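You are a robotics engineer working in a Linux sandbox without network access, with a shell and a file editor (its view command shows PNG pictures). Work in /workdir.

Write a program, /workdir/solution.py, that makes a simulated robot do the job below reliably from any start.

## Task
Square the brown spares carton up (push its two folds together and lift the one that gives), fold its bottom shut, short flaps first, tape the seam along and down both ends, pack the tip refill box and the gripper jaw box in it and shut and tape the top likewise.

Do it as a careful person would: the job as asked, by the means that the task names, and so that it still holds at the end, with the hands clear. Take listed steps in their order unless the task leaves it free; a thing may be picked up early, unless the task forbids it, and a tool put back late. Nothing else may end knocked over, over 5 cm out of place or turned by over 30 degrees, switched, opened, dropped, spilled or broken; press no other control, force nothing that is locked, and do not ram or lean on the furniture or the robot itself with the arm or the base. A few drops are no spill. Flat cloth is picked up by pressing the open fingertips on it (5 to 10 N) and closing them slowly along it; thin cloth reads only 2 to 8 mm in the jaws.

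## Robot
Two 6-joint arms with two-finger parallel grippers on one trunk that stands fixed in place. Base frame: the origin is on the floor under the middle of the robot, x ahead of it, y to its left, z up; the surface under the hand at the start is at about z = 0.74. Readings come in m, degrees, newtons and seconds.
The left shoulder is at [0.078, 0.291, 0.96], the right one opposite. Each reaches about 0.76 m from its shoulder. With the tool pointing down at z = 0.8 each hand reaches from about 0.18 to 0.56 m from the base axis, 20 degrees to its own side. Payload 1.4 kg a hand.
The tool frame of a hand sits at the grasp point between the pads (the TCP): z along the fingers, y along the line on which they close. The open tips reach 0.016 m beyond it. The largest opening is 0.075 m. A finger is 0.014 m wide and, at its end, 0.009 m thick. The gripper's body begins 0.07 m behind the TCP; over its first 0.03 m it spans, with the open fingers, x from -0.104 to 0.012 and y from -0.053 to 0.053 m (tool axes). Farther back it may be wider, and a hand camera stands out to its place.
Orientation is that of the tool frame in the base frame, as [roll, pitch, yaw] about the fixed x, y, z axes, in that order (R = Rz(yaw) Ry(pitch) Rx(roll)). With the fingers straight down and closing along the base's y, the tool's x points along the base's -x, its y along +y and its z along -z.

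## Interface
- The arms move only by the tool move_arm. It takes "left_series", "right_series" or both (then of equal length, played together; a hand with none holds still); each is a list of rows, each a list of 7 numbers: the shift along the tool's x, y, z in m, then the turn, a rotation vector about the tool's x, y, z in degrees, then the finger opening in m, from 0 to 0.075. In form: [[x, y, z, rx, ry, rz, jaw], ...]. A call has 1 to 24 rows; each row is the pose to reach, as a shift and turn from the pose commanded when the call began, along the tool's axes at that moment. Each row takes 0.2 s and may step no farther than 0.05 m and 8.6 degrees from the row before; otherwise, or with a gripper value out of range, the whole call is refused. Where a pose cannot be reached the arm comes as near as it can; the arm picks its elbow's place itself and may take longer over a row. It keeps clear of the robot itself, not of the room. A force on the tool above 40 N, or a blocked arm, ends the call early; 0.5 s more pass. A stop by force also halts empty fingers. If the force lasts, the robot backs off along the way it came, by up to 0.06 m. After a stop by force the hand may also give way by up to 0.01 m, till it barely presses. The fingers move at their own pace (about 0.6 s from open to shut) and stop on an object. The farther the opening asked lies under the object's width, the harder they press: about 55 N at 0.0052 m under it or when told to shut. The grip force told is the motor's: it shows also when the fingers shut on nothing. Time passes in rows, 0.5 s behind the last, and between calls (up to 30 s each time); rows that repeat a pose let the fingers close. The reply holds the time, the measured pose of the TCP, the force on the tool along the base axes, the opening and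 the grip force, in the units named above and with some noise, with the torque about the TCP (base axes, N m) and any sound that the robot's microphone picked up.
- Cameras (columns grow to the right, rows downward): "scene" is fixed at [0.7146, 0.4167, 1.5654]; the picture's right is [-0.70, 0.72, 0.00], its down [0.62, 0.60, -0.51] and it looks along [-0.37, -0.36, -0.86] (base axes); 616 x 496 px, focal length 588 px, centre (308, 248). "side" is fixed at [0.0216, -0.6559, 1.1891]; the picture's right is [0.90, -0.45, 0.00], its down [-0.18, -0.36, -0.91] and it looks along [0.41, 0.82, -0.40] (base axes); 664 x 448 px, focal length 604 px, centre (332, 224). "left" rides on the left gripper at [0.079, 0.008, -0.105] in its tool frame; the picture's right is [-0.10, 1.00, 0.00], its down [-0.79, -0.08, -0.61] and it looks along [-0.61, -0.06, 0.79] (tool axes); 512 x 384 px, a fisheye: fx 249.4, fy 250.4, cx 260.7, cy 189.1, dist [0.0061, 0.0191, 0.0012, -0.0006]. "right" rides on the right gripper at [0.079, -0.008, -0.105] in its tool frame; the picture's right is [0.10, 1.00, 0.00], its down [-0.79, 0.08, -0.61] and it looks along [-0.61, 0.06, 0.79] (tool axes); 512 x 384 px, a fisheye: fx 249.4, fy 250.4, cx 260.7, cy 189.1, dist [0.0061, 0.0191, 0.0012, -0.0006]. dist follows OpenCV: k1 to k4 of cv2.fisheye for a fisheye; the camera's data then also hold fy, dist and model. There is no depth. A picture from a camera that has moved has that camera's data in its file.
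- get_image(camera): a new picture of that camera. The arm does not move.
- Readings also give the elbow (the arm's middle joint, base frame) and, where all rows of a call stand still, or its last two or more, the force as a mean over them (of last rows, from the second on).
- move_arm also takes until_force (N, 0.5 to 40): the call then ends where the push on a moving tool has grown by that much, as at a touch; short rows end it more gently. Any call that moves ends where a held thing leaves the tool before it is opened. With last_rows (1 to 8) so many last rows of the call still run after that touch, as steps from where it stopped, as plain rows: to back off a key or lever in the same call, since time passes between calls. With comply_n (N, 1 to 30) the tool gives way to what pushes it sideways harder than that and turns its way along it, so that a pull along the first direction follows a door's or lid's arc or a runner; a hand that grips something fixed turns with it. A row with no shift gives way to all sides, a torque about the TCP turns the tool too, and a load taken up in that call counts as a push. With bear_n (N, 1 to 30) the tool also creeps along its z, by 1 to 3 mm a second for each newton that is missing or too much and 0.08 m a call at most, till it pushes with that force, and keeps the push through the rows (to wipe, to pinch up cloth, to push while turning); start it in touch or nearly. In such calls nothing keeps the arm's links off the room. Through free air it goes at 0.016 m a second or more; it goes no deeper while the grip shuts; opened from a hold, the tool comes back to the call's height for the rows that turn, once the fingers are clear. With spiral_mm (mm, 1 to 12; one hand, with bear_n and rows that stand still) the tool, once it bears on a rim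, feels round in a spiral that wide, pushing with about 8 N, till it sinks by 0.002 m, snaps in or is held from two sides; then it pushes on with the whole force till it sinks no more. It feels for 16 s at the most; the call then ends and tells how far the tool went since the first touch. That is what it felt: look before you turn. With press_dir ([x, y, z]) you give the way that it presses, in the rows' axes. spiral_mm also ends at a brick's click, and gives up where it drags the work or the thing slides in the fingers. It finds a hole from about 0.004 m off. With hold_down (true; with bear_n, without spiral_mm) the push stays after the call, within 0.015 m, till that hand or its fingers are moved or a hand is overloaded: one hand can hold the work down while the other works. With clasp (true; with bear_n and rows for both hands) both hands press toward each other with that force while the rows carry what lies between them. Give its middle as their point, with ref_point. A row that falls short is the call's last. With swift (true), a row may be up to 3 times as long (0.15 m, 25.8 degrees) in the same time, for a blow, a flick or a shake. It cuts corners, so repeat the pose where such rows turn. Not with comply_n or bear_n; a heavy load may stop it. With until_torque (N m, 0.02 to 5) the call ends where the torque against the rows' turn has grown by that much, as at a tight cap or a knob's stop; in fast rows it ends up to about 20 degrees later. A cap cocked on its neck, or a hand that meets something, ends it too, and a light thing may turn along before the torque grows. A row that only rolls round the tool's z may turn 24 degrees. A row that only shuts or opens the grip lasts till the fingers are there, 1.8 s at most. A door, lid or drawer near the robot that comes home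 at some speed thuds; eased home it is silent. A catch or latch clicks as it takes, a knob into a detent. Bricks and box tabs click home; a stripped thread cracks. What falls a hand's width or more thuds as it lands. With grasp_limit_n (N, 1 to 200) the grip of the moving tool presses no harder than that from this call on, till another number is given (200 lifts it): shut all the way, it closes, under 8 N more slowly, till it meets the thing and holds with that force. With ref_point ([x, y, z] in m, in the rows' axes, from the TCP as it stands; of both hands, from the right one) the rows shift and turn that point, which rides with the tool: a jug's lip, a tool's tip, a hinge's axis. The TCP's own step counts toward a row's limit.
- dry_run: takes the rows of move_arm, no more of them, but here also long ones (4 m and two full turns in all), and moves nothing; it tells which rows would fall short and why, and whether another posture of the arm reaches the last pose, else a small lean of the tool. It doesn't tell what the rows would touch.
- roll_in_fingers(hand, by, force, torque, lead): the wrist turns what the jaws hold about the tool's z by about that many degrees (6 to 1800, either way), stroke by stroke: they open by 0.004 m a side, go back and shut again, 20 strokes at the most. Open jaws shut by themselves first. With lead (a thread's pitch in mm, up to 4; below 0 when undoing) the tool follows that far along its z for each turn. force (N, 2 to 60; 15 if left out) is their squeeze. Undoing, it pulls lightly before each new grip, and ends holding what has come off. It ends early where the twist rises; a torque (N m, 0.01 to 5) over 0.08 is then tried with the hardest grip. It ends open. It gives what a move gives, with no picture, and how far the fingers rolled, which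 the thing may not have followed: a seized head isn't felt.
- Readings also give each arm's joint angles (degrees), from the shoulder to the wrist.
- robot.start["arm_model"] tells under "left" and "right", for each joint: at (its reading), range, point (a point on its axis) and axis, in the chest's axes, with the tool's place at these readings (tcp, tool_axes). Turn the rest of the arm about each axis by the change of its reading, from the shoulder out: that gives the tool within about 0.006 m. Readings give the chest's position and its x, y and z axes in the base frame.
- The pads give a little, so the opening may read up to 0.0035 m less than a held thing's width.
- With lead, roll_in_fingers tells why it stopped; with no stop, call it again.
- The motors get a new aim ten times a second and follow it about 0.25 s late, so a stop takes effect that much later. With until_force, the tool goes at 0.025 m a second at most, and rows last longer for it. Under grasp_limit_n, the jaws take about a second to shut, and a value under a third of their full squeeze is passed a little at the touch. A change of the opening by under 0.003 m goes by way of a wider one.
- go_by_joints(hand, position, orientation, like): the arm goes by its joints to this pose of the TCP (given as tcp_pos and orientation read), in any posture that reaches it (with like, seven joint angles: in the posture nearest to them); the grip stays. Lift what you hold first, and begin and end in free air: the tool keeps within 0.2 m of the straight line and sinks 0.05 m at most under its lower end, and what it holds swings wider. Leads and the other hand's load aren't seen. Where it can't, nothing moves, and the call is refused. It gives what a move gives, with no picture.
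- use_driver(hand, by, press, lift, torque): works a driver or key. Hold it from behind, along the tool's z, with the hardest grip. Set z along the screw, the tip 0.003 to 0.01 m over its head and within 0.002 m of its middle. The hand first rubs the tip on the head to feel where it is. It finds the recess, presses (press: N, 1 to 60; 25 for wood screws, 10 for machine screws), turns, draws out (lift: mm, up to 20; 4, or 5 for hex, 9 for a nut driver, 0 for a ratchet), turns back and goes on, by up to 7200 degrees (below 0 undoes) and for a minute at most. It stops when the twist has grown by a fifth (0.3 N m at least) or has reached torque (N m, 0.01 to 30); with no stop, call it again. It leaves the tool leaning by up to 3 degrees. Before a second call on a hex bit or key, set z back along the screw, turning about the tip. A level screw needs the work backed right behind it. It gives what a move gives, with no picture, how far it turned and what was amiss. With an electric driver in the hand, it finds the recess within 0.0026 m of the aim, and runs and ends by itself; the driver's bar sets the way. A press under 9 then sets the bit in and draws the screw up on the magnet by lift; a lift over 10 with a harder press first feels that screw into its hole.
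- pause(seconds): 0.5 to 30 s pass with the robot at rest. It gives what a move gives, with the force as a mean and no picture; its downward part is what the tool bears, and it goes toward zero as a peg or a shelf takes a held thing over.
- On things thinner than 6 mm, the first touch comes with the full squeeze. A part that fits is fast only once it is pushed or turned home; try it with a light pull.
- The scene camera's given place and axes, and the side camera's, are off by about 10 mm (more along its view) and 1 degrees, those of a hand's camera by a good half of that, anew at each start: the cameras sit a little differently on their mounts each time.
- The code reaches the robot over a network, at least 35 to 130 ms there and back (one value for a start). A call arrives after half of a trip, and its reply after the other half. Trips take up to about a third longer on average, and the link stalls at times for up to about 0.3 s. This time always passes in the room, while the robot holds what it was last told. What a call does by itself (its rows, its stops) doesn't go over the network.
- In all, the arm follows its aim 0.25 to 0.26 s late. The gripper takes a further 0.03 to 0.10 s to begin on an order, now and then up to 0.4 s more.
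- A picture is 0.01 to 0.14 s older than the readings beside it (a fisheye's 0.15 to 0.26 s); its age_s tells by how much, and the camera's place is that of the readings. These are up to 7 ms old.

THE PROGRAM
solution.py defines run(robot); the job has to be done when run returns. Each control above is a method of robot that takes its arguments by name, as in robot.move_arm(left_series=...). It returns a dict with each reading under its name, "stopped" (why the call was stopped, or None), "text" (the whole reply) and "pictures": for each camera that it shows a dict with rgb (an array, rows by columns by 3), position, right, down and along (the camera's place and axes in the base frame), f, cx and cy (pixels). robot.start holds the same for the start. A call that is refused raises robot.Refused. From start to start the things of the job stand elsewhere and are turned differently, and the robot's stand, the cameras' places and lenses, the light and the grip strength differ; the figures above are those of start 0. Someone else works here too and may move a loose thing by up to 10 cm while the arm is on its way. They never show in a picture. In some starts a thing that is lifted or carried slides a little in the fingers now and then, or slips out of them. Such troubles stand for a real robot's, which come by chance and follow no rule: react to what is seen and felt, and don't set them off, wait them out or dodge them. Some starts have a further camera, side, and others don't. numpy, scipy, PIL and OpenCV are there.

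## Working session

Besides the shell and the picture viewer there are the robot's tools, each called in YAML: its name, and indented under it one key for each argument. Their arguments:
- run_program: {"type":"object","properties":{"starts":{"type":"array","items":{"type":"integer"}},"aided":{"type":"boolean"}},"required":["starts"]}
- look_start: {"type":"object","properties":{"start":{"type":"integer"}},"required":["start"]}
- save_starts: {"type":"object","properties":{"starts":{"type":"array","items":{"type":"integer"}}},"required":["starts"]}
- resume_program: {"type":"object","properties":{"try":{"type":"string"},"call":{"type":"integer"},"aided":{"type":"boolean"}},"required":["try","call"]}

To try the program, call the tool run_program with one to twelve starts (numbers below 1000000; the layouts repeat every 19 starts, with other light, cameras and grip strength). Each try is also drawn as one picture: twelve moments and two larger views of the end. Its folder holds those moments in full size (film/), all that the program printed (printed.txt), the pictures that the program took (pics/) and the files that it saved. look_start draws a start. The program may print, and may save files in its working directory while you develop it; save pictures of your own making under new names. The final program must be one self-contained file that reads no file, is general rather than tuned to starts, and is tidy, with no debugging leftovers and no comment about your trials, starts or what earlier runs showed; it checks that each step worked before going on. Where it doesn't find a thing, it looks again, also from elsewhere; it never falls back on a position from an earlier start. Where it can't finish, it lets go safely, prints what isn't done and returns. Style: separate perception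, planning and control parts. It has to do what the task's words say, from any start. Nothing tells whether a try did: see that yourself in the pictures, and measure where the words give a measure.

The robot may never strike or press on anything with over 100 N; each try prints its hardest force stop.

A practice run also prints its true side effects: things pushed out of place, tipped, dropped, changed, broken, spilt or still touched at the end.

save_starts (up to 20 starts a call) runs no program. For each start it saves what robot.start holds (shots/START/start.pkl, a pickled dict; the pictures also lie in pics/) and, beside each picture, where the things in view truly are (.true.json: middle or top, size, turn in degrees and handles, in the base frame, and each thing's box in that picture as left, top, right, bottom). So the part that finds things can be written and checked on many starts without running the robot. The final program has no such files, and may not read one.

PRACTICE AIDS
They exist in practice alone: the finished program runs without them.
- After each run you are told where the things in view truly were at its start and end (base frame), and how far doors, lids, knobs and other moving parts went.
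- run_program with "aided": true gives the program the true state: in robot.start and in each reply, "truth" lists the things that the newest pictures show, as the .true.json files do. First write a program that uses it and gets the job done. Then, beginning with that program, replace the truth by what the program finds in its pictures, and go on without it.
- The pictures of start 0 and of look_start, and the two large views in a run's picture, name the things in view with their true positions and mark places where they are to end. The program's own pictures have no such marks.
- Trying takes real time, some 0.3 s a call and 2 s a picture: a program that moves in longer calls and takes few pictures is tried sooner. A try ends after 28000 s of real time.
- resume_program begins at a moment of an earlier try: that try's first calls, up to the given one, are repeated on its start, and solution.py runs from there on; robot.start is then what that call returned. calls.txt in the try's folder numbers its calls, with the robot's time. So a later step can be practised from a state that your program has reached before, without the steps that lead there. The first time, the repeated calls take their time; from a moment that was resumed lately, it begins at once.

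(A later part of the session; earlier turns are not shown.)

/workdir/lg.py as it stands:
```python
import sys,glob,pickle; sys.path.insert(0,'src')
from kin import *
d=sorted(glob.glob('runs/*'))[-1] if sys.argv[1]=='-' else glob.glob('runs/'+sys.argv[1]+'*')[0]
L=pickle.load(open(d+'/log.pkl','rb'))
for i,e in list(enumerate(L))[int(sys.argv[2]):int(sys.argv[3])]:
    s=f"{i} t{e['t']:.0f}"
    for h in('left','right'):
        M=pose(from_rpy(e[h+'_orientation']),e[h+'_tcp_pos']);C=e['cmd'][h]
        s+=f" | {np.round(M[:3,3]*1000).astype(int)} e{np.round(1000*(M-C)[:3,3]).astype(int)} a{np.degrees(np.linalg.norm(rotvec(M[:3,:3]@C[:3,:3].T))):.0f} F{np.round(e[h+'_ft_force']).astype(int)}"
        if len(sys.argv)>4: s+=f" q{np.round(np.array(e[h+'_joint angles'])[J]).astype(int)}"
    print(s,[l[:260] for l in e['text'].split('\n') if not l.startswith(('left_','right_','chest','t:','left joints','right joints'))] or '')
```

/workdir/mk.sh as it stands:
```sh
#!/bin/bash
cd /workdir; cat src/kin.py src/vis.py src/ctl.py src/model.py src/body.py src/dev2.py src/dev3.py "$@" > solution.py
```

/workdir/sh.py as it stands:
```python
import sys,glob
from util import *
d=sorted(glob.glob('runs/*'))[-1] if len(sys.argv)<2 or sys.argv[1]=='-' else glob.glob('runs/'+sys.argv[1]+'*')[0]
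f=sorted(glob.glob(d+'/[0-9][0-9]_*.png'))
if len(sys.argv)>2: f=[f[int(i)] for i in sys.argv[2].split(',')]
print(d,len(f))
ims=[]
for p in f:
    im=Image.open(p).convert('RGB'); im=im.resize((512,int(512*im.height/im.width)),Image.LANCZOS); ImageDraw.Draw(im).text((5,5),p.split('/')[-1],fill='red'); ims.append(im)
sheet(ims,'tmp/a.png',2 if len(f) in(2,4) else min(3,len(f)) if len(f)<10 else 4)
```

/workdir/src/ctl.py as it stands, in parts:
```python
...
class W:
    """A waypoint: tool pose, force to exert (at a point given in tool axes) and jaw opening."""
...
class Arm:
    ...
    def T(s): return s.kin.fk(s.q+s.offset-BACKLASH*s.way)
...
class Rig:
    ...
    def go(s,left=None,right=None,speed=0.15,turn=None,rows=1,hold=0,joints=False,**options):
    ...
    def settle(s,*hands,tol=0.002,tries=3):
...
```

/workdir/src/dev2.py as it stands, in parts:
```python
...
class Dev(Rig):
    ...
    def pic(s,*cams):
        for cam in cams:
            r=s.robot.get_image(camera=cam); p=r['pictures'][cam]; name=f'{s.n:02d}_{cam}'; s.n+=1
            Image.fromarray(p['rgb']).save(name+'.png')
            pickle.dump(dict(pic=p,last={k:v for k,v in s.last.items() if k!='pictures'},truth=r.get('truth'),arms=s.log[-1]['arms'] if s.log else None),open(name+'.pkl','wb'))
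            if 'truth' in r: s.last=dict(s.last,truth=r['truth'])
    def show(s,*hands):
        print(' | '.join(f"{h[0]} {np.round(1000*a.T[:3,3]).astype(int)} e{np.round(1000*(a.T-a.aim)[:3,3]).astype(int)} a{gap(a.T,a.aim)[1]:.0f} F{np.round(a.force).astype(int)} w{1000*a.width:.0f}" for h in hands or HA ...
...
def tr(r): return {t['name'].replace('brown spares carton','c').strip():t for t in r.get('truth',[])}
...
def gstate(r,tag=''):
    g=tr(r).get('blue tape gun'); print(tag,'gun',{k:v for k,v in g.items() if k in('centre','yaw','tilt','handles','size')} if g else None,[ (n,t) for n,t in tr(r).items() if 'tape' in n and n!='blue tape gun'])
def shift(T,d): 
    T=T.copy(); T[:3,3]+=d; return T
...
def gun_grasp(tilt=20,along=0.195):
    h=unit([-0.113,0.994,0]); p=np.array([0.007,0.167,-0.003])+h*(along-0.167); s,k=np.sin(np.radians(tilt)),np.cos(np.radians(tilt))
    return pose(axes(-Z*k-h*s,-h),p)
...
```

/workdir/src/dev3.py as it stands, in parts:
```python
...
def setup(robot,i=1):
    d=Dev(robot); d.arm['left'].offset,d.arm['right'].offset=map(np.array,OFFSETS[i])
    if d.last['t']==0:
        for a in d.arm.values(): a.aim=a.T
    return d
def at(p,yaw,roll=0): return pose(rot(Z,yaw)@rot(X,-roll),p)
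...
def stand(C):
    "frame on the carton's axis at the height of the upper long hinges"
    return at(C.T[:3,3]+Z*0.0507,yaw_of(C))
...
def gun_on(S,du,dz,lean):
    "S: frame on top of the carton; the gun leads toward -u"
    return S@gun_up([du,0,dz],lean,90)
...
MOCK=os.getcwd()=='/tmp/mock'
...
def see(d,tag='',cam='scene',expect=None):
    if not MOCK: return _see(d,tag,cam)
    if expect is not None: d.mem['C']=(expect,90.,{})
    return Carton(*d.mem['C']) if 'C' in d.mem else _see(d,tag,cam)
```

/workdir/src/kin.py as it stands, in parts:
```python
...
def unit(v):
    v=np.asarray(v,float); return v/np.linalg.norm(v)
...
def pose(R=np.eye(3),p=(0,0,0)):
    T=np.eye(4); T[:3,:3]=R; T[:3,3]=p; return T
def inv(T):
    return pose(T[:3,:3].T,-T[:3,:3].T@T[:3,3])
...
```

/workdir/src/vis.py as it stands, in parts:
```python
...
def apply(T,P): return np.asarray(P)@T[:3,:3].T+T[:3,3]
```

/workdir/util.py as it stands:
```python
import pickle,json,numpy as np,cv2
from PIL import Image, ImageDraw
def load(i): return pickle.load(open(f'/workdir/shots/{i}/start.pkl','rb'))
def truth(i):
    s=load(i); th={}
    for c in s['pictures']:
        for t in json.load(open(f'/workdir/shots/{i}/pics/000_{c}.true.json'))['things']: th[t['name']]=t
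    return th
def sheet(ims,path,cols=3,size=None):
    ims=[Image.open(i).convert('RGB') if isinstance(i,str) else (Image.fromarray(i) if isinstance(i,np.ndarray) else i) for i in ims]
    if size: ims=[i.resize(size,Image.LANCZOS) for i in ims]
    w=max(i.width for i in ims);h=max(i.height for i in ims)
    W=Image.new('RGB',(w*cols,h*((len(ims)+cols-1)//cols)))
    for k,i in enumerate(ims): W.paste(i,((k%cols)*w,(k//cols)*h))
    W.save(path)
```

```bash
cd /workdir; cat exp17.py; echo ------; cat exp6.py; echo -----; cat exp8.py; echo ----; tail -15 runs/030_start1/calls.txt | cut -c1-200; cat runs/030_start1/printed.txt | tail -30 | cut -c1-250
```

```text
RESUME='029_start1'
def run(robot):
    d=setup(robot); L,R=d.arm['left'],d.arm['right']
    C=see(d,'turned',None,expect=at([0.39,-0.02,0.861],-45,90)); S=stand(C); u,v=S[:3,0],S[:3,1]
    left=lambda p,jaw,F=(0,0,0):W(slant(apply(S,p),-u,50),F,jaw)
    front=lambda a,N,off=0,r=0.052:W(slant(long_point(S,Y,a,r,-0.055,off),-v,57),flap_push(S,Y,a,N),0)
    cos=lambda a:np.cos(np.radians(a))
    d.go(left([-0.17,0.058,0.09],0.065),W(shift(front(0,0,0.04).T,0.06*Z)),joints=True)
    d.go(left([-0.06,0.058,0.09],0.065),front(0,0,0.02)); d.go(left([-0.06,0.058,0.003],0.065),speed=0.08); d.settle(*HANDS); d.go(left([-0.06,0.0475,0.003],0.053),front(0,0,0.0),speed=0.04); see(d,'braced',None)
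    T=L.aim
    for a in((0,15,30),(45,60),(75,88)):
        d.go([W(T,-v*6*cos(b)) for b in a],[front(b,6) for b in a],speed=0.04); d.show(); see(d,a,None)
    d.pause(4); d.go([W(T,-v*3*cos(b)) for b in (70,50)]+[T],[front(70,3),front(50,0),front(45,0,0.02)],speed=0.06)
    d.go([left([-0.06,0.055,0.003],0.065),left([-0.06,0.055,0.095],0.065)]); C=see(d,'one'); S=stand(C); u,v=S[:3,0],S[:3,1]
    back=lambda a,N,off=0,r=0.052:W(slant(long_point(S,-Y,a,r,-0.03,off+0.004*cos(a)),-u+0.5*v,50),flap_push(S,-Y,a,N),0)
    brace=lambda g,N:W(slant(apply(S,[-0.03,-0.08-g,-0.012]),-v,57),N*v)
    d.go([back(0,0,0.02,0.1),back(0,0,0.015)],[brace(0.04,0),brace(0.015,0)]); d.settle(*HANDS); d.go(back(0,0),brace(0,0),speed=0.04); see(d,'behind',None)
    for a in((0,15,30),(45,60),(75,88)):
        d.go([back(b,6) for b in a],[brace(0,6*cos(b)) for b in a],speed=0.04); d.show(); see(d,a,None)
    d.pause(4); d.go([back(70,3),back(50,0),back(45,0,0.03)],[brace(0,1),brace(0,0),brace(0.04,0)],speed=0.06)
    d.go(right=[shift(R.aim,[0,-0.08,0.05]),slant([0.36,-0.25,1.0],-Y,10)]); C=see(d,'two'); S=stand(C)
    T,j=hold_both(S,50,off=0.03); d.go(W(T,jaw=j)); d.settle('left')
    d.go([W(T,-12*Z*np.sin(np.radians(a))*(a>50),j) for a in(50,60,70,80,90) for T,j in[hold_both(S,a)]],speed=0.04); d.show('left'); see(d,'12N',None); d.go(W(L.aim,-17*Z),speed=0.04); d.show('left'); see(d,'held','side'); d.pic('scene')
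------
def look(p,dist,z,x):
    "tool pose whose camera sees p at dist, along a ray 25 deg from tool z toward -x"
    R=axes(z,x); ray=R@unit([-0.25,0,0.97]); return pose(R,np.asarray(p)-ray*dist-R@[0.079,0,-0.105])
def run(robot):
    d=Dev(robot); t=tr(robot.start); G=pose(p=np.array(t['blue tape gun']['centre'])+[-0.031,-0.147,0]); g=gun_grasp(); at=inv(g)[:3,3]
    p=G[:3,3]+[0.01,0.02,0.02]
    d.go(down(0.2,0.45,1.0,yaw=45),look(p,0.16,[0,-0.25,-1],[0,1,0])@np.eye(4) if 0 else look(p,0.16,[0,-0.25,-1],[0,-1,0])); d.pic('right')
    d.go(right=look(p,0.17,[0.6,-0.25,-1],[0,-1,0])); d.pic('right')
    d.go(right=look(p,0.17,[-0.5,-0.25,-1],[0,-1,0])); d.pic('right')
    d.go(right=W(shift(G@g,0.08*Z),jaw=0.05)); d.go(right=G@g,speed=0.08); d.settle('right')
    d.go(right=W(jaw=0.0),rows=5); d.arm['right'].load=(4.3,apply(inv(g),[0.035,0.125,0]))
    U=lambda y,z,lean=10: gun_up([0.44,y,0.7525+0.012+z],lean)@g
    d.go(right=[shift(G@g,[0.05,0,0.1]),shift(G@g,[0.1,0.05,0.2]),U(-0.07,0.04)]); d.show('right')
    for lean,N,ys in((10,16,(-0.07,-0.02)),(-35,8,(-0.02,0.03)),(50,8,(-0.09,-0.04)),(10,8,(0.02,-0.05))):
        d.go(right=U(ys[0],0.02,lean)); d.show('right')
        d.go(right=W(U(ys[0],0,lean),-N*Z,at=at),speed=0.04); d.show('right')
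        d.go(right=W(U(ys[1],0,lean),-N*Z,at=at),speed=0.04); d.show('right')
        d.go(right=U(ys[1],0.03,lean),speed=0.05); d.show('right'); d.pic('scene'); cstate(d.last)
-----
RESUME='020_start1'
def tool_on(T,local): return T@local
def run(robot):
    d=Dev(robot); C=see(d,'start',None); u=unit(C.T[:3,0]*[1,1,0]); v=np.cross(Z,u); L,R=d.arm['left'],d.arm['right']
    d.go(W(shift(L.aim,-0.02*u-0.04*v+0.06*Z),jaw=0.06),W(shift(R.aim,0.04*u+0.01*Z),jaw=0)); d.pause(3); C=see(d,'free')
    u=unit(C.T[:3,0]*[1,1,0]); v=np.cross(Z,u); A=pose(np.c_[u,v,Z],C.T[:3,3]); b=np.radians(33); X=np.array([1.,0,0]); r=unit([0,1,-1.])
    left=lambda A,g:A@tip(-X*(0.109+g),X*np.cos(b)+r*np.sin(b),-(X*np.sin(b)-r*np.cos(b)))
    def right(A,g):
        u=A[:3,0]; return tip(A[:3,3]+u*(0.109+g),-u*0.7-Z*0.7,-np.cross(Z,u))
    both=lambda A,g,N:(W(left(A,g),N*A[:3,0]),W(right(A,g),-N*A[:3,0]))
    d.go(*both(shift(A,0.05*Z),0.04,0)); d.go(*both(A,0.03,0)); d.settle(*HANDS); d.go(*both(A,0.005,0),speed=0.03); d.go(*both(A,0.005,8),speed=0.03); d.show(); see(d,'clasped')
    def carry(path):
        p=[both(B,0.005,8) for B in path]; d.go([w[0] for w in p],[w[1] for w in p],speed=0.06,turn=4); d.show()
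    yaw0=np.degrees(np.arctan2(u[1],u[0])); at=lambda p,yaw,roll:pose(rot(Z,yaw)@rot(X,-roll),p)
    carry([shift(A,0.03*Z)]); see(d,'lifted')
    carry([at([0.41,0.02,0.88],-90,15),at([0.40,0,0.91],-75,45)]); see(d,'half')
    carry([at([0.39,-0.02,0.90],-60,70),at([0.39,-0.02,0.885],-50,90)]); see(d,'up')
    B=at([0.39,-0.02,0.86],-50,90); carry([B]); see(d,'down')
    d.go(*both(B,0.005,0),speed=0.03); d.go(*both(B,0.04,0),speed=0.05); see(d,'released'); d.pause(5); see(d,'5s','side')
----
101 185.7 s move_arm
102 187.2 s move_arm
103 191.9 s pause
104 194.2 s move_arm
105 198.0 s move_arm
106 198.2 s get_image
107 200.3 s move_arm
108 201.2 s move_arm
109 202.1 s move_arm
110 203.0 s move_arm
111 205.7 s move_arm
112 207.3 s move_arm
113 208.2 s go_by_joints
114 208.4 s get_image
115 208.7 s get_image
turned [392 -19 861] yaw-43 uz-0.00 v[-0.  0. -1.] wall87 B:f-0,r98,b-0,l97 T:f-1,r-0,b0,l0
braced [393 -18 861] yaw-43 uz-0.00 v[-0. -0. -1.] wall87 B:f2,r97,b-0,l98 T:f-0,r-0,b0,l0
l [371  64 919] e[-4  2 -2] a2 F[5 3 0] w54 | r [309 -32 960] e[-2 -5 -7] a2 F[-5 -5  3] w0
(0, 15, 30) [395 -17 861] yaw-41 uz0.00 v[ 0. -0. -1.] wall87 B:f31,r97,b1,l98 T:f-0,r-0,b1,l0
l [373  65 919] e[-2  4 -2] a2 F[5 2 0] w53 | r [320 -19 942] e[-6 -9 -9] a3 F[-6 -5  6] w0
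(45, 60) [396 -16 861] yaw-41 uz0.00 v[ 0.  0. -1.] wall87 B:f69,r97,b2,l98 T:f-2,r-0,b2,l0
l [373  65 919] e[-2  4 -3] a2 F[ 2 -1  1] w53 | r [333  -2 928] e[-1  0 -1] a1 F[0 0 8] w0
(75, 88) [395 -16 861] yaw-41 uz0.00 v[ 0.  0. -1.] wall87 B:f90,r97,b2,l98 T:f-1,r-0,b1,l0
one [394 -18 861] yaw-41 uz0.00 v[ 0.  0. -1.] wall87 B:f52,r97,b2,l98 T:f0,r-0,b0,l0
behind [395 -17 861] yaw-41 uz0.00 v[ 0.  0. -1.] wall87 B:f52,r97,b2,l98 T:f0,r-0,b1,l0
l [411  58 971] e[7 8 1] a3 F[6 7 4] w0 | r [316 -68 903] e[ 3 -2 -2] a1 F[-5 -6  0] w0
(0, 15, 30) [398 -16 864] yaw-42 uz0.00 v[ 0.03  0.03 -1.  ] wall87 B:f52,r97,b17,l98 T:f-1,r-0,b1,l0
l [399  46 954] e[11 14  0] a4 F[5 5 5] w0 | r [316 -67 903] e[ 3 -2 -2] a1 F[-4 -5  1] w0
(45, 60) [398 -16 861] yaw-42 uz0.00 v[ 0.  0. -1.] wall87 B:f52,r97,b46,l98 T:f4,r-0,b1,l0
l [386  27 925] e[ 6  5 -4] a3 F[0 0 6] w0 | r [315 -68 902] e[ 2 -2 -3] a2 F[-1 -2  0] w0
(75, 88) [398 -16 861] yaw-42 uz0.00 v[ 0.  0. -1.] wall87 B:f52,r97,b89,l98 T:f3,r-0,b1,l0
two [398 -16 861] yaw-42 uz0.00 v[-0. -0. -1.] wall87 B:f52,r97,b52,l97 T:f2,r-0,b1,l0
l [353  25 922] e[-3  2 -5] a2 F[ 0  1 13] w36
12N [398 -16 861] yaw-42 uz-0.00 v[-0.  0. -1.] wall87 B:f90,r97,b90,l97 T:f2,r-0,b1,l0
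STOP stopped in row 2 (left hand): the arm was blocked (hand on something outside); the commanded pose is now the measured one
l [367  11 940] e[ 6 -6  8] a3 F[0 0 2] w37
held [398 -16 861] yaw-42 uz-0.00 v[-0.  0. -1.] wall87 B:f75,r97,b75,l97 T:f2,r-0,b1,l0
```

```bash
cd /workdir
python3 sh.py 030; ls runs/030_start1; ls runs/013_start*/ runs/016_start*/ | head -60
```

```text
runs/030_start1 4
00_scene.pkl
00_scene.png
01_scene.pkl
01_scene.png
02_side.pkl
02_side.png
03_scene.pkl
03_scene.png
calls.txt
film
film.png
log.pkl
pics
printed.txt
solution.py
runs/013_start1/:
00_right.pkl
00_right.png
01_scene.pkl
01_scene.png
02_scene.pkl
02_scene.png
03_left.pkl
03_left.png
04_scene.pkl
04_scene.png
05_left.pkl
05_left.png
06_scene.pkl
06_scene.png
07_left.pkl
07_left.png
calls.txt
film
film.png
log.pkl
pics
printed.txt
solution.py

runs/016_start1/:
00_right.pkl
00_right.png
01_right.pkl
01_right.png
02_right.pkl
02_right.png
03_scene.pkl
03_scene.png
04_scene.pkl
04_scene.png
05_scene.pkl
05_scene.png
06_scene.pkl
06_scene.png
calls.txt
film
film.png
log.pkl
pics
printed.txt
solution.py
```

View /workdir/tmp/a.png

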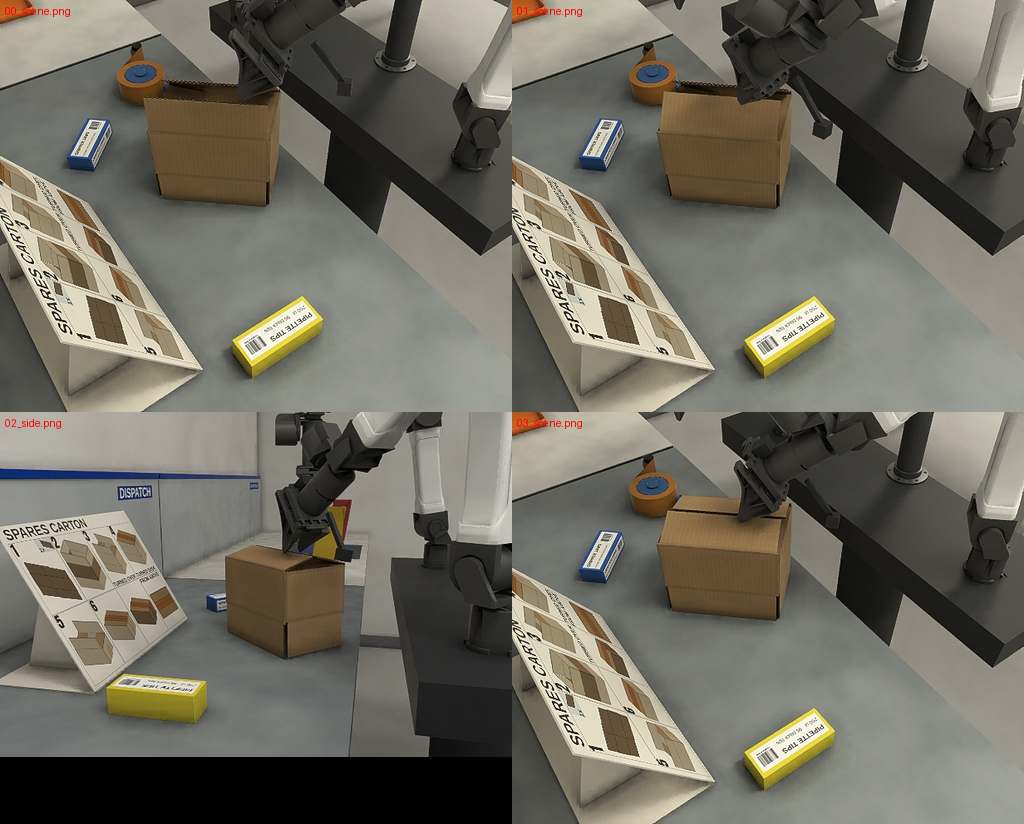

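```bash
cd /workdir; cat > exp18.py <<'E'
RESUME='030_start1'
def run(robot):
    d=setup(robot); L,R=d.arm['left'],d.arm['right']
    C=see(d,'held','scene',expect=at([0.398,-0.016,0.861],-42,90)); S=shift(stand(C),0.0039*Z); u,v=S[:3,0],S[:3,1]
    t=tr(d.last); G=pose(p=np.array(t['blue tape gun']['centre'])+[-0.031,-0.147,0]); g=gun_grasp(); gat=inv(g)[:3,3]; d.mem['G']=G; gstate(d.last)
    d.go(right=W(shift(G@g,0.1*Z),jaw=0.05),joints=True); d.go(right=G@g,speed=0.08); d.settle('right')
    d.go(right=W(jaw=0.0),rows=5); R.load=(4.3,apply(inv(g),[0.035,0.125,0])); d.show('right')
    def U(du,dz,lean,F=(0,0,0)): return W(gun_on(S,du,dz,lean)@g,S[:3,:3]@F,at=gat)
    d.go(right=shift(G@g,[0.0,-0.03,0.12])); d.go(right=U(0.17,0.02,-15),joints=True); d.go(right=U(0.14,-0.045,-15)); d.settle('right'); d.show(); see(d,'ready'); gstate(d.last); d.pic('right')
    d.go(right=[U(0.1215,-0.045,-15),U(0.1215,-0.045,-15,[-7,0,0])],speed=0.03); d.show(); see(d,'pressed','right')
    d.go(right=U(0.1215,0,-15,[-7,0,0]),speed=0.04); d.show(); see(d,'up','right')
    d.go(right=[U(0.109+0.0125*np.cos(a),0.0125*np.sin(a),-15,[-7*np.cos(a),0,-7*np.sin(a)]) for a in np.radians([30,60,90])]+[U(0.05,0.0125,-10,[0,0,-8])],speed=0.04); d.show(); see(d,'top','right')
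    d.go(right=U(-0.01,0.0125,-5,[0,0,-8]),speed=0.04); d.show(); see(d,'mid','scene'); d.pic('side'); gstate(d.last); print([t['name'] for t in d.last['truth'] if 'carton' not in t['name']])
E
./mk.sh exp18.py; python3 mock.py 1 030_start1 205.7 | grep -v 'yaw-\|^l '
```

```text
 gun {'centre': [0.38, -0.329, 0.769], 'size': [0.307, 0.125, 0.058], 'yaw': -82.0, 'tilt': 0, 'handles': [[0.35, -0.239, 0.769]]} []
r [ 358 -278  772] e[5 3 6] a2 F[-2  0 -1] w0
 gun {'centre': [0.38, -0.329, 0.769], 'size': [0.307, 0.125, 0.058], 'yaw': -82.0, 'tilt': 0, 'handles': [[0.35, -0.239, 0.769]]} []
 gun {'centre': [0.38, -0.329, 0.769], 'size': [0.307, 0.125, 0.058], 'yaw': -82.0, 'tilt': 0, 'handles': [[0.35, -0.239, 0.769]]} []
['tip refill box', 'gripper jaw box', 'blue tape gun']
mock ok 16 231.2999999999999
```

resume_program:
  try: "runs/030_start1"
  call: 111
  aided: true

```text
start 1: the program ran to its end; ended at 238 s after 24 calls; force stops 0; side effects: spares back bottom is still touched; spares front bottom is still touched; spares gun is still touched; picture: runs/031_start1/film.png
truly, at the start (base frame, m): brown spares carton middle [0.455, 0.088, 0.742], turned -106.0 degrees; tip refill box middle [0.516, 0.347, 0.761], turned 1.0 degrees; brown spares carton inside top [0.412, 0.1, 0.813], turned -106.0 degrees; gripper jaw box middle [0.578, -0.242, 0.758], turned -132.0 degrees; blue tape gun middle [0.38, -0.329, 0.769], turned -82.0 degrees; brown spares carton right wall middle [0.407, -0.081, 0.744], turned to 2.0 degrees (shut 90.0, open 0.0); brown spares carton right bottom flap middle [0.328, -0.058, 0.744], turned to -0.0 degrees (shut 90.0, open 0.0); brown spares carton right top flap middle [0.486, -0.103, 0.744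], turned to -0.0 degrees (shut 90.0, open 0.0); brown spares carton back wall middle [0.417, -0.047, 0.751], turned to 178.0 degrees (shut 90.0, open 0.0); brown spares carton back bottom flap middle [0.334, -0.023, 0.751], turned to 0.0 degrees (shut 90.0, open 0.0); brown spares carton left bottom flap middle [0.385, 0.144, 0.748], turned to 0.0 degrees (shut 90.0, open 0.0)
truly, at the end (base frame, m): brown spares carton middle [0.292, -0.011, 0.861], turned -45.0 degrees; tip refill box middle [0.516, 0.347, 0.761], turned 1.0 degrees; brown spares carton inside top [0.343, 0.04, 0.906], turned -45.0 degrees; gripper jaw box middle [0.578, -0.242, 0.758], turned -132.0 degrees; brown spares carton front bottom flap middle [0.317, 0.014, 0.912], turned to 90.5 degrees (shut 90.0, open 0.0); brown spares carton back bottom flap middle [0.373, 0.06, 0.912], turned to 90.0 degrees (shut 90.0, open 0.0); brown spares carton right bottom flap middle [0.396, -0.013, 0.904], turned to 97.4 degrees (shut 90.0, open 0.0); blue tape gun middle [0.441, -0.075, 1.022], turned -90.0 degrees; brown spares carton left bottom flap middle [0.294, 0.087, 0.903], turned to 97.6 degrees (shut 90.0, open 0.0); brown spares carton back wall middle [0.399, 0.085, 0.861], turned to 92.8 degrees (shut 90.0, open 0.0); brown spares carton right wall middle [0.42, -0.039, 0.861], turned to 87.2 degrees (shut 90.0, open 0.0); brown spares carton left wall middle [0.27, 0.113, 0.861], turned to 87.2 degrees (shut 90.0, open 0.0); brown spares carton back top flap middle [0.398, 0.085, 0.775], turned to 1.2 degrees (shut 90.0, open 0.0); brown spares carton right top flap middle [0.42, -0.039, 0.779], turned to -0.0 degrees (shut 90.0, open 0.0); brown spares carton left top flap middle [0.27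, 0.113, 0.779], turned to 0.0 degrees (shut 90.0, open 0.0); leaflet middle [0.739, 0.114, 0.873], turned -89.0 degrees
truly, parts that move: brown spares carton right wall turns from 90 (shut) to 0 (open) degrees: 2 at the start, 2 to 87.2 on the way, 87.2 at the end; brown spares carton right bottom flap turns from 90 (shut) to 0 (open) degrees: -0 at the start, -0 to 97.5 on the way, 97.4 at the end; brown spares carton right top flap turns from 90 (shut) to 0 (open) degrees: -0 at the start, -0 to -0 on the way, -0 at the end; brown spares carton back wall turns from 90 (shut) to 0 (open) degrees: 178 at the start, 92.8 to 178 on the way, 92.8 at the end; brown spares carton back bottom flap turns from 90 (shut) to 0 (open) degrees: 0 at the start, -0.4 to 90.5 on the way, 90 at the end; brown spares carton left bottom flap turns from 90 (shut) to 0 (open) degrees: 0 at the start, 0 to 98 on the way, 97.6 at the end; brown spares carton left wall turns from 90 (shut) to 0 (open) degrees: 87.2 at the start, 87.2 to 87.2 on the way, 87.2 at the end; brown spares carton front bottom flap turns from 90 (shut) to 0 (open) degrees: -0.3 at the start, -0.3 to 90.5 on the way, 90.5 at the end
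held [398 -15 861] yaw-42 uz0.00 v[ 0. -0. -1.] wall87 B:f90,r97,b90,l98 T:f1,r-0,b1,l0
 gun {'centre': [0.38, -0.329, 0.769], 'size': [0.307, 0.125, 0.058], 'yaw': -82.0, 'tilt': 0, 'handles': [[0.35, -0.239, 0.769]]} []
['the right forearm leant on something, up to 8 N']
r [ 355 -282  767] e[ 2 -1  1] a1 F[2 0 1] w22
['heard: rip']
l [355  23 922] e[  0   0 -64] a1 F[ 0 -1 13] w37 | r [ 545 -144 1060] e[ 1 -1  3] a1 F[-2 -1 -6] w22
ready [404 -11 861] yaw-40 uz0.00 v[ 0. -0. -1.] wall87 B:f90,r97,b90,l98 T:f0,r-0,b3,l0
 gun {'centre': [0.55, -0.14, 1.001], 'size': [0.307, 0.125, 0.058], 'yaw': 136.0, 'tilt': 90, 'handles': [[0.55, -0.14, 1.096]]} []
l [355  23 922] e[  0   0 -63] a1 F[-1  1 13] w37 | r [ 533 -129 1056] e[ 3  2 -2] a2 F[ 7 -2 -3] w22
pressed [390   1 861] yaw-39 uz-0.00 v[ 0.  0. -1.] wall87 B:f90,r97,b90,l98 T:f0,r-0,b2,l0
['heard: rip']
l [355  23 922] e[  0   0 -64] a1 F[ 0  1 12] w37 | r [ 524 -126 1087] e[ -6   5 -15] a6 F[ 4 -4 -6] w22
up [376  10 861] yaw-40 uz-0.00 v[ 0.  0. -1.] wall87 B:f90,r97,b90,l98 T:f0,r-0,b1,l0
l [355  23 922] e[  0   0 -64] a1 F[ 0  0 13] w37 | r [ 481 -101 1077] e[ 16 -29 -42] a10 F[ 5 -2 -2] w22
top [376  10 861] yaw-40 uz-0.00 v[ 0.  0. -1.] wall87 B:f90,r97,b90,l98 T:f0,r-0,b1,l0
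l [355  23 922] e[  0   0 -64] a1 F[ 0 -1 12] w37 | r [ 426  -53 1075] e[ 18 -33 -46] a12 F[ 6 -2 -3] w22
mid [345  37 861] yaw-45 uz0.00 v[ 0.  0. -1.] wall87 B:f90,r97,b90,l98 T:f0,r-0,b1,l0
 gun {'centre': [0.441, -0.075, 1.022], 'size': [0.307, 0.125, 0.058], 'yaw': -90.0, 'tilt': 82, 'handles': [[0.429, -0.043, 1.11]]} []
['tip refill box', 'gripper jaw box', 'blue tape gun', 'leaflet']
```

```bash
cd /workdir; python3 sh.py 031; cat runs/031_start1/calls.txt | tail -26
```

```text
runs/031_start1 8
110 202.9 s move_arm
111 205.6 s move_arm
112 205.8 s get_image
113 208.2 s move_arm
114 210.4 s move_arm
115 211.2 s move_arm
116 212.1 s move_arm
117 213.0 s move_arm
118 214.9 s move_arm
119 216.6 s move_arm
120 221.1 s move_arm
121 222.4 s move_arm
122 223.3 s move_arm
123 224.3 s move_arm
124 225.3 s move_arm
125 225.4 s get_image
126 225.9 s get_image
127 228.3 s move_arm
128 228.4 s get_image
129 230.6 s move_arm
130 230.7 s get_image
131 234.3 s move_arm
132 234.4 s get_image
133 237.3 s move_arm
134 237.5 s get_image
135 237.9 s get_image
```

View /workdir/tmp/a.png

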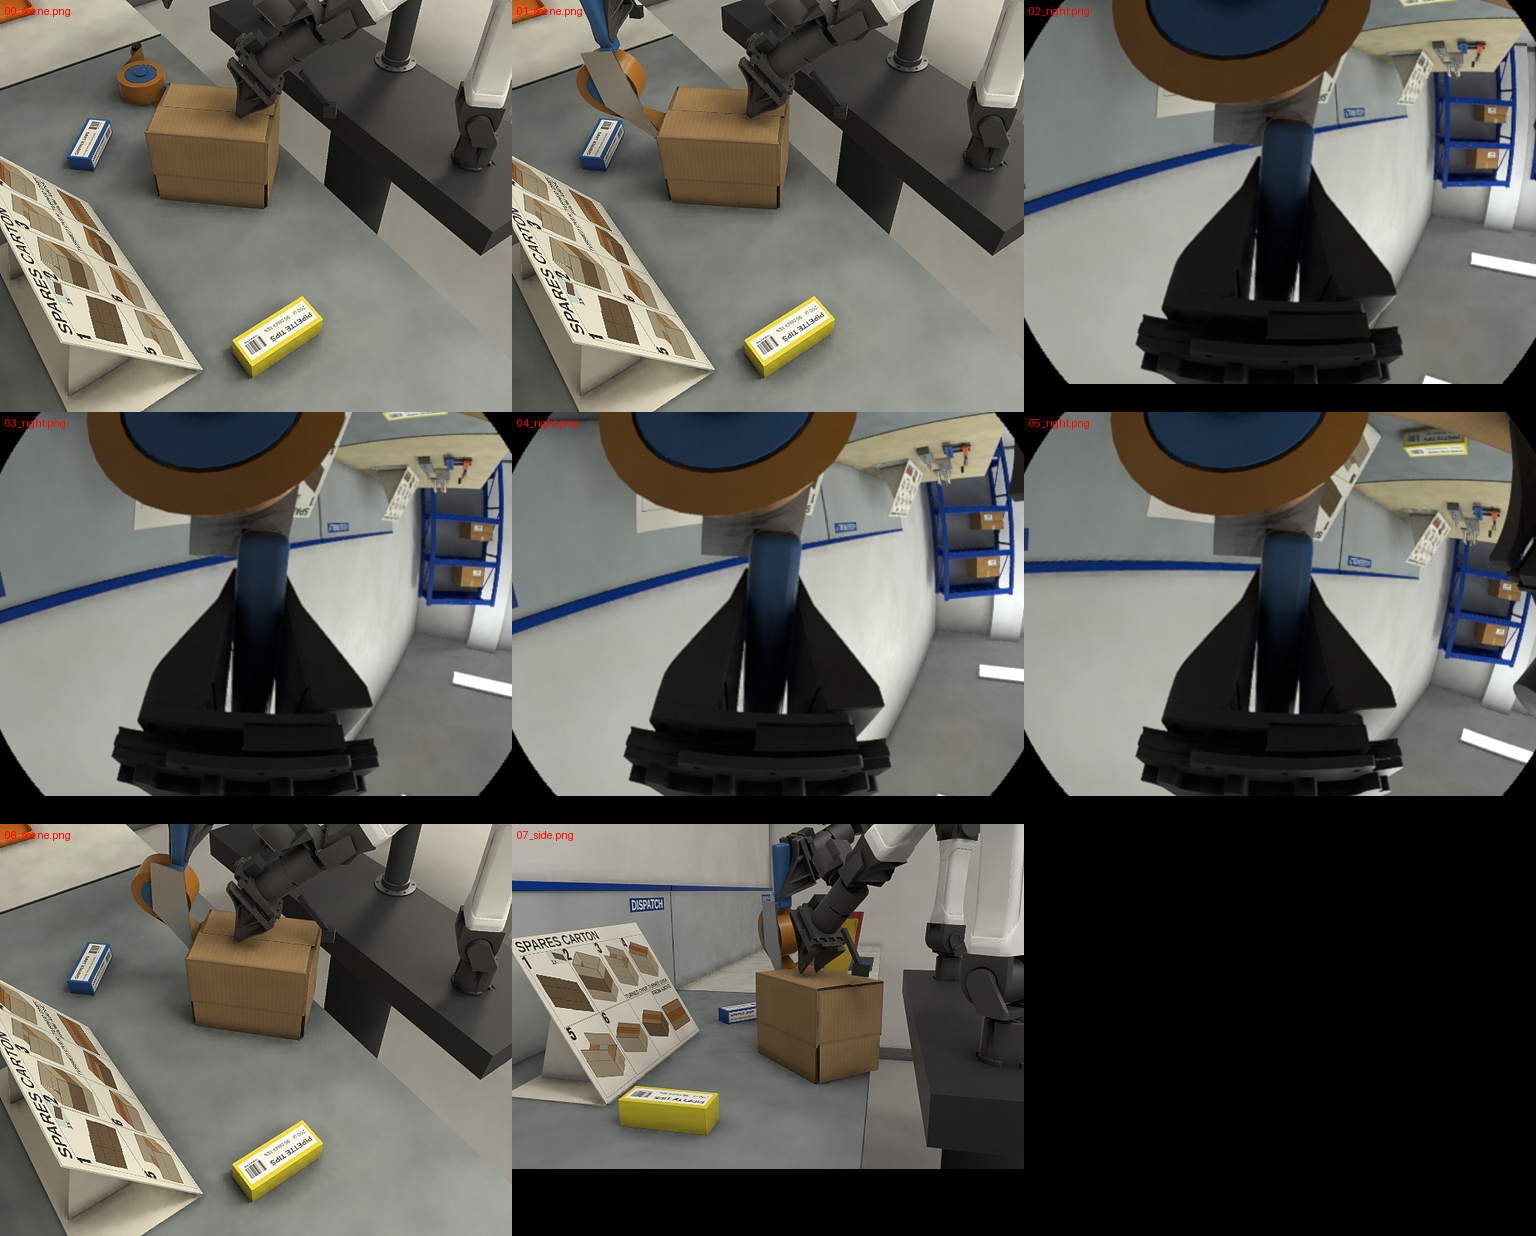

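```bash
cd /workdir; python3 lg.py 031 0 30 | cut -c1-220; python3 - <<'E'
from util import *
a=Image.open('runs/031_start1/01_scene.png').crop((40,20,260,200)).resize((770,630),Image.LANCZOS)
b=Image.open('runs/031_start1/06_scene.png').crop((120,20,340,200)).resize((770,630),Image.LANCZOS)
sheet([a,b],'tmp/a.png',2)
E
ls runs/031_start1/film
```

```text
0 t203 | [353  24 985] e[-2  1  0] a3 F[ 1 -1  1] | [ 359 -247 1010] e[-1  5  1] a2 F[-1  0  0] 
1 t208 | [354  24 923] e[ -1   1 -62] a3 F[ 0  1 12] | [ 354 -275  859] e[ 1  6 -7] a4 F[-1 -1  0] 
2 t210 | [355  23 923] e[  0   0 -62] a2 F[-1  0 12] | [ 351 -277  765] e[-2  5 -1] a3 F[-1 -1  0] ['the right forearm leant on something, up to 8 N']
3 t211 | [355  23 923] e[  0   0 -62] a2 F[ 0  0 12] | [ 352 -275  763] e[ 0  6 -3] a3 F[-1  0  0] 
4 t212 | [355  23 923] e[  0   0 -62] a2 F[-1  0 12] | [ 360 -271  765] e[ 7 10 -1] a4 F[-2  0  0] 
5 t213 | [355  23 923] e[  0   0 -62] a3 F[ 0  0 12] | [ 360 -274  766] e[7 7 0] a4 F[ 2  1 -1] 
6 t215 | [355  23 923] e[  0   0 -62] a3 F[ 0  0 12] | [ 359 -276  767] e[6 5 1] a4 F[2 0 1] 
7 t217 | [355  23 923] e[  0   0 -62] a3 F[ 0  1 13] | [ 357 -306  884] e[ 4  5 -2] a3 F[ 0  0 -4] 
8 t221 | [355  23 923] e[  0   0 -62] a3 F[ 0  0 12] | [ 561 -159 1134] e[-5  5 12] a3 F[-2  2 -4] 
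9 t222 | [355  23 923] e[  0   0 -62] a3 F[ 1 -1 12] | [ 539 -138 1057] e[-5  6  0] a1 F[ 3  0 -4] ['heard: rip']
10 t223 | [355  23 923] e[  0   0 -62] a3 F[ 0  0 13] | [ 541 -134 1068] e[-3  9 11] a3 F[ 3  0 -4] 
11 t224 | [355  22 923] e[  0   0 -62] a3 F[ 0 -1 13] | [ 538 -137 1072] e[-6  7 14] a3 F[ 4  1 -4] 
12 t225 | [355  22 923] e[  0   0 -62] a3 F[ 0 -1 13] | [ 538 -138 1069] e[-6  5 12] a3 F[-2 -1 -6] 
13 t228 | [356  22 923] e[  0  -1 -62] a2 F[-1  1 13] | [ 529 -122 1067] e[-1  9  9] a2 F[ 7 -2 -3] 
14 t231 | [356  22 923] e[  0  -1 -62] a2 F[ 0  1 12] | [ 518 -119 1095] e[-12  12  -7] a6 F[ 4 -4 -6] ['heard: rip']
15 t234 | [356  22 923] e[  0  -1 -62] a2 F[ 0  0 13] | [ 478  -93 1087] e[ 13 -21 -32] a7 F[ 5 -2 -2] 
16 t237 | [356  22 923] e[  0  -1 -62] a2 F[ 0 -1 12] | [ 422  -46 1085] e[ 14 -26 -37] a9 F[ 6 -2 -3] 
00_151s.png
01_160s.png
02_172s.png
03_182s.png
04_194s.png
05_206s.png
06_206s.png
07_221s.png
08_225s.png
09_237s.png
10_238s.png
11_238s.png
```

View /workdir/tmp/a.png

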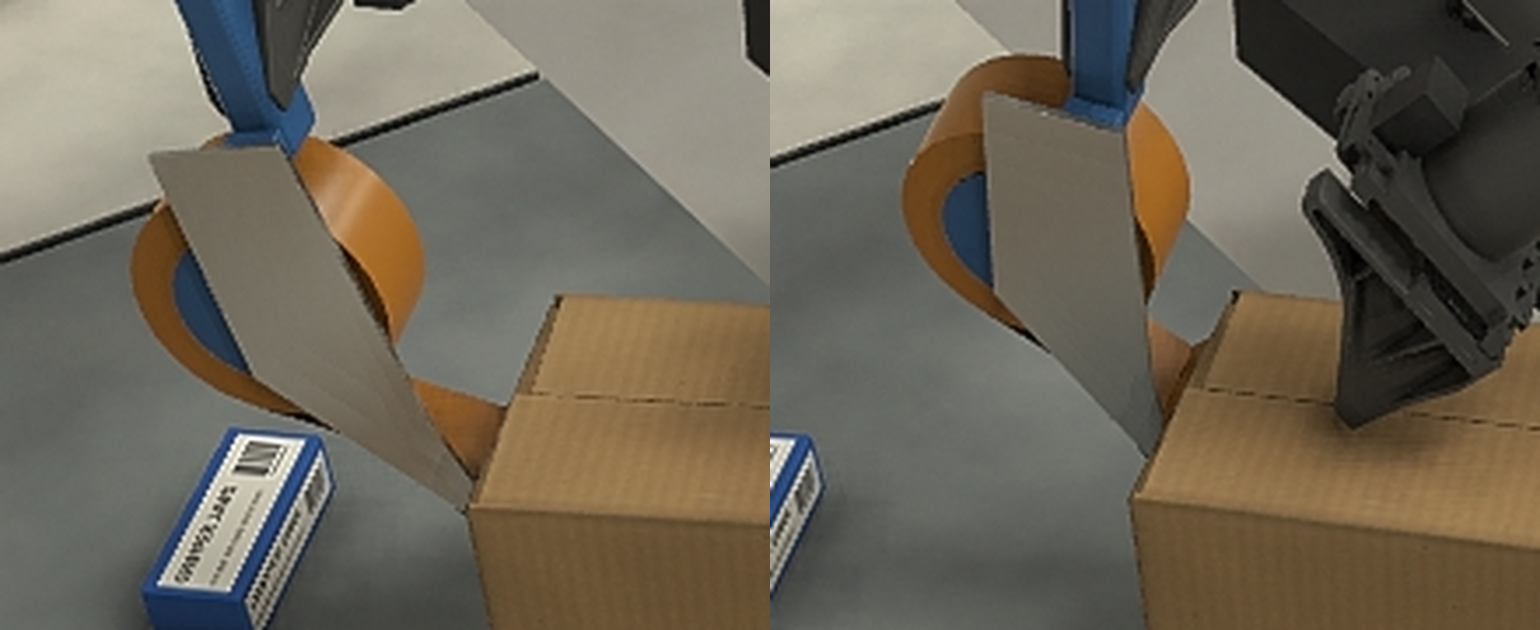

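View /workdir/runs/031_start1/film.png

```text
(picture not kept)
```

```bash
cd /workdir; cat >> src/dev3.py <<'E'
def true_gun(d,g):
    t=tr(d.last).get('blue tape gun'); G=d.arm['right'].T@inv(g)
    if t is None or MOCK: return G
    a=G[:3,:3]@[-0.03,0.09,0]; b=np.array(t['handles'][0])-t['centre']; R=Rot.align_vectors([unit(b)],[unit(a)])[0].as_matrix()@G[:3,:3]
    return pose(R,np.array(t['centre'])-R@[0.031,0.147,0])
def gshow(d,g,C,tag=''):
    S=shift(stand(C),0.0039*Z); out=[]
    for G in(true_gun(d,g),d.arm['right'].T@inv(g)):
        A=inv(S)@G; out.append(f"{np.round(1000*A[:3,3]).astype(int)} lean{np.degrees(np.arctan2(-A[0,1],A[2,1])):.0f} side{np.degrees(np.arcsin(A[1,1])):.0f}")
    print(tag,'gun',*out,'F',np.round(d.arm['right'].force@S[:3,:3],1))
E
cat > exp19.py <<'E'
RESUME='030_start1'
def run(robot):
    d=setup(robot); L,R=d.arm['left'],d.arm['right']
    C=see(d,'held','scene',expect=at([0.398,-0.016,0.861],-42,90)); S=shift(stand(C),0.0039*Z); u,v=S[:3,0],S[:3,1]
    L.aim=L.T
    t=tr(d.last); G=pose(p=np.array(t['blue tape gun']['centre'])+[-0.031,-0.147,0]); g=gun_grasp(8); gat=inv(g)[:3,3]; d.mem['G']=G
    d.go(right=W(shift(G@g,0.1*Z),jaw=0.05),joints=True); d.go(right=G@g,speed=0.08); d.settle('right')
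    d.go(right=W(jaw=0.0),rows=5); R.load=(4.3,apply(inv(g),[0.035,0.125,0]))
    def U(du,dz,lean,F=(0,0,0)): return W(gun_on(S,du,dz,lean)@g,S[:3,:3]@F,at=gat)
    def look(tag,cam='scene'): C=see(d,tag,cam); gshow(d,g,C); return C
    d.go(right=shift(G@g,[0.0,-0.03,0.12])); d.go(right=U(0.19,0.0,-15),joints=True); d.go(right=U(0.17,-0.05,-15)); d.settle('right'); C=look('ready')
    g=inv(true_gun(d,g))@R.T; gat=inv(g)[:3,3]; d.mem['g']=g; S=shift(stand(C),0.0039*Z)
    d.go(right=[U(0.1215,-0.05,-15),U(0.1215,-0.05,-15,[-2.5,0,0])],speed=0.04); look('pressed','right')
    d.go(right=U(0.1215,0,-15,[-2.5,0,2]),speed=0.04); look('up','right')
    d.go(right=U(0.1215,0.03,-15,[-1,0,2]),speed=0.04); look('above')
    d.go(right=[U(0.09,0.025,-10,[-2,0,0]),U(0.08,0.0125,-10,[-2,0,-8])],speed=0.04); look('top')
    d.go(right=U(0.0,0.0125,-5,[-2,0,-8]),speed=0.04); look('mid'); d.pic('side')
E
./mk.sh exp19.py; python3 mock.py 1 030_start1 205.7 | grep -v 'yaw-\|^l \| gun '
```

```text
mock ok 17 232.19999999999993
```

resume_program:
  try: "runs/030_start1"
  call: 111
  aided: true

```text
start 1: the program ran to its end; ended at 238 s after 24 calls; force stops 0; side effects: spares back bottom is still touched; spares front bottom is still touched; spares gun is still touched; picture: runs/032_start1/film.png
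truly, at the start (base frame, m): brown spares carton middle [0.455, 0.088, 0.742], turned -106.0 degrees; tip refill box middle [0.516, 0.347, 0.761], turned 1.0 degrees; brown spares carton inside top [0.412, 0.1, 0.813], turned -106.0 degrees; gripper jaw box middle [0.578, -0.242, 0.758], turned -132.0 degrees; blue tape gun middle [0.38, -0.329, 0.769], turned -82.0 degrees; brown spares carton right wall middle [0.407, -0.081, 0.744], turned to 2.0 degrees (shut 90.0, open 0.0); brown spares carton right bottom flap middle [0.328, -0.058, 0.744], turned to -0.0 degrees (shut 90.0, open 0.0); brown spares carton right top flap middle [0.486, -0.103, 0.744], turned to -0.0 degrees (shut 90.0, open 0.0); brown spares carton back wall middle [0.417, -0.047, 0.751], turned to 178.0 degrees (shut 90.0, open 0.0); brown spares carton back bottom flap middle [0.334, -0.023, 0.751], turned to 0.0 degrees (shut 90.0, open 0.0); brown spares carton left bottom flap middle [0.385, 0.144, 0.748], turned to 0.0 degrees (shut 90.0, open 0.0)
truly, at the end (base frame, m): brown spares carton middle [0.348, -0.066, 0.861], turned -42.0 degrees; tip refill box middle [0.516, 0.347, 0.761], turned 1.0 degrees; brown spares carton inside top [0.396, -0.013, 0.906], turned -42.0 degrees; gripper jaw box middle [0.578, -0.242, 0.758], turned -132.0 degrees; brown spares carton left bottom flap middle [0.344, 0.032, 0.903], turned to 97.6 degrees (shut 90.0, open 0.0); brown spares carton front bottom flap middle [0.371, -0.04, 0.912], turned to 90.5 degrees (shut 90.0, open 0.0); brown spares carton back bottom flap middle [0.425, 0.009, 0.912], turned to 90.4 degrees (shut 90.0, open 0.0); blue tape gun middle [0.428, -0.05, 1.071], turned -39.0 degrees; brown spares carton left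 wall middle [0.319, 0.056, 0.861], turned to 87.2 degrees (shut 90.0, open 0.0); brown spares carton back wall middle [0.449, 0.036, 0.861], turned to 92.8 degrees (shut 90.0, open 0.0); brown spares carton right bottom flap middle [0.452, -0.062, 0.904], turned to 97.4 degrees (shut 90.0, open 0.0); brown spares carton left top flap middle [0.319, 0.056, 0.779], turned to 0.0 degrees (shut 90.0, open 0.0); brown spares carton right wall middle [0.477, -0.087, 0.861], turned to 87.2 degrees (shut 90.0, open 0.0); brown spares carton front top flap middle [0.348, -0.066, 0.775], turned to 1.2 degrees (shut 90.0, open 0.0); brown spares carton back top flap middle [0.448, 0.035, 0.775], turned to 1.3 degrees (shut 90.0, open 0.0); brown spares carton right top flap middle [0.477, -0.087, 0.779], turned to -0.0 degrees (shut 90.0, open 0.0)
truly, parts that move: brown spares carton right wall turns from 90 (shut) to 0 (open) degrees: 2 at the start, 2 to 87.2 on the way, 87.2 at the end; brown spares carton right bottom flap turns from 90 (shut) to 0 (open) degrees: -0 at the start, -0 to 97.4 on the way, 97.4 at the end; brown spares carton right top flap turns from 90 (shut) to 0 (open) degrees: -0 at the start, -0 to -0 on the way, -0 at the end; brown spares carton back wall turns from 90 (shut) to 0 (open) degrees: 178 at the start, 92.8 to 178 on the way, 92.8 at the end; brown spares carton back bottom flap turns from 90 (shut) to 0 (open) degrees: 0 at the start, 0 to 90.5 on the way, 90.4 at the end; brown spares carton left bottom flap turns from 90 (shut) to 0 (open) degrees: 0 at the start, 0 to 97.6 on the way, 97.6 at the end; brown spares carton front bottom flap turns from 90 (shut) to 0 (open) degrees: 90.5 at the start, 90.5 to 90.5 on the way, 90.5 at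 the end; brown spares carton left wall turns from 90 (shut) to 0 (open) degrees: 87.2 at the start, 87.2 to 87.2 on the way, 87.2 at the end
held [398 -15 861] yaw-42 uz0.00 v[ 0. -0. -1.] wall87 B:f90,r97,b90,l98 T:f1,r-0,b1,l0
ready [398 -15 861] yaw-42 uz0.00 v[ 0. -0. -1.] wall87 B:f90,r97,b90,l98 T:f1,r-0,b1,l0
 gun [144  12 -51] lean-20 side-0 [167   1 -51] lean-15 side-0 F [ 2.3  1.6 -4.2]
pressed [398 -15 861] yaw-42 uz0.00 v[ 0. -0. -1.] wall87 B:f90,r97,b90,l98 T:f1,r-0,b1,l0
 gun [122   3 -55] lean-14 side-0 [110  -2 -56] lean-17 side1 F [ 1.8  1.3 -3.3]
up [398 -15 861] yaw-42 uz0.00 v[ 0. -0. -1.] wall87 B:f90,r97,b90,l98 T:f1,r-0,b1,l0
 gun [117   3   2] lean-15 side-0 [107   3   4] lean-17 side0 F [-0.6 -0.3 -5.7]
above [398 -15 861] yaw-42 uz0.00 v[ 0. -0. -1.] wall87 B:f90,r97,b90,l98 T:f1,r-0,b1,l0
 gun [122   9  35] lean-14 side-2 [115   7  38] lean-16 side-1 F [-0.2  0.6 -5.3]
['heard: rip']
top [398 -15 861] yaw-42 uz0.00 v[ 0. -0. -1.] wall87 B:f90,r97,b90,l98 T:f1,r-0,b1,l0
 gun [75 -5 10] lean-10 side0 [63 -9  6] lean-13 side2 F [ 1.7 -0.4  3.4]
['heard: rip, rip']
mid [398 -15 861] yaw-42 uz0.00 v[ 0. -0. -1.] wall87 B:f90,r97,b90,l98 T:f1,r-0,b1,l0
 gun [ 8 -6 10] lean-2 side-0 [-7 -6  8] lean-6 side1 F [1.1 2.2 3.5]
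```

```bash
cd /workdir; ls runs/032_start1/*.png; python3 - <<'E'
from util import *
f=lambda n,b:Image.open('runs/032_start1/'+n).crop(b).resize((510,420),Image.LANCZOS)
sheet([f(n,(90,20,310,200)) for n in('04_scene.png','05_scene.png','06_scene.png')],'tmp/a.png',3)
E
```

```text
runs/032_start1/00_scene.png
runs/032_start1/01_scene.png
runs/032_start1/02_right.png
runs/032_start1/03_right.png
runs/032_start1/04_scene.png
runs/032_start1/05_scene.png
runs/032_start1/06_scene.png
runs/032_start1/07_side.png
runs/032_start1/film.png
```

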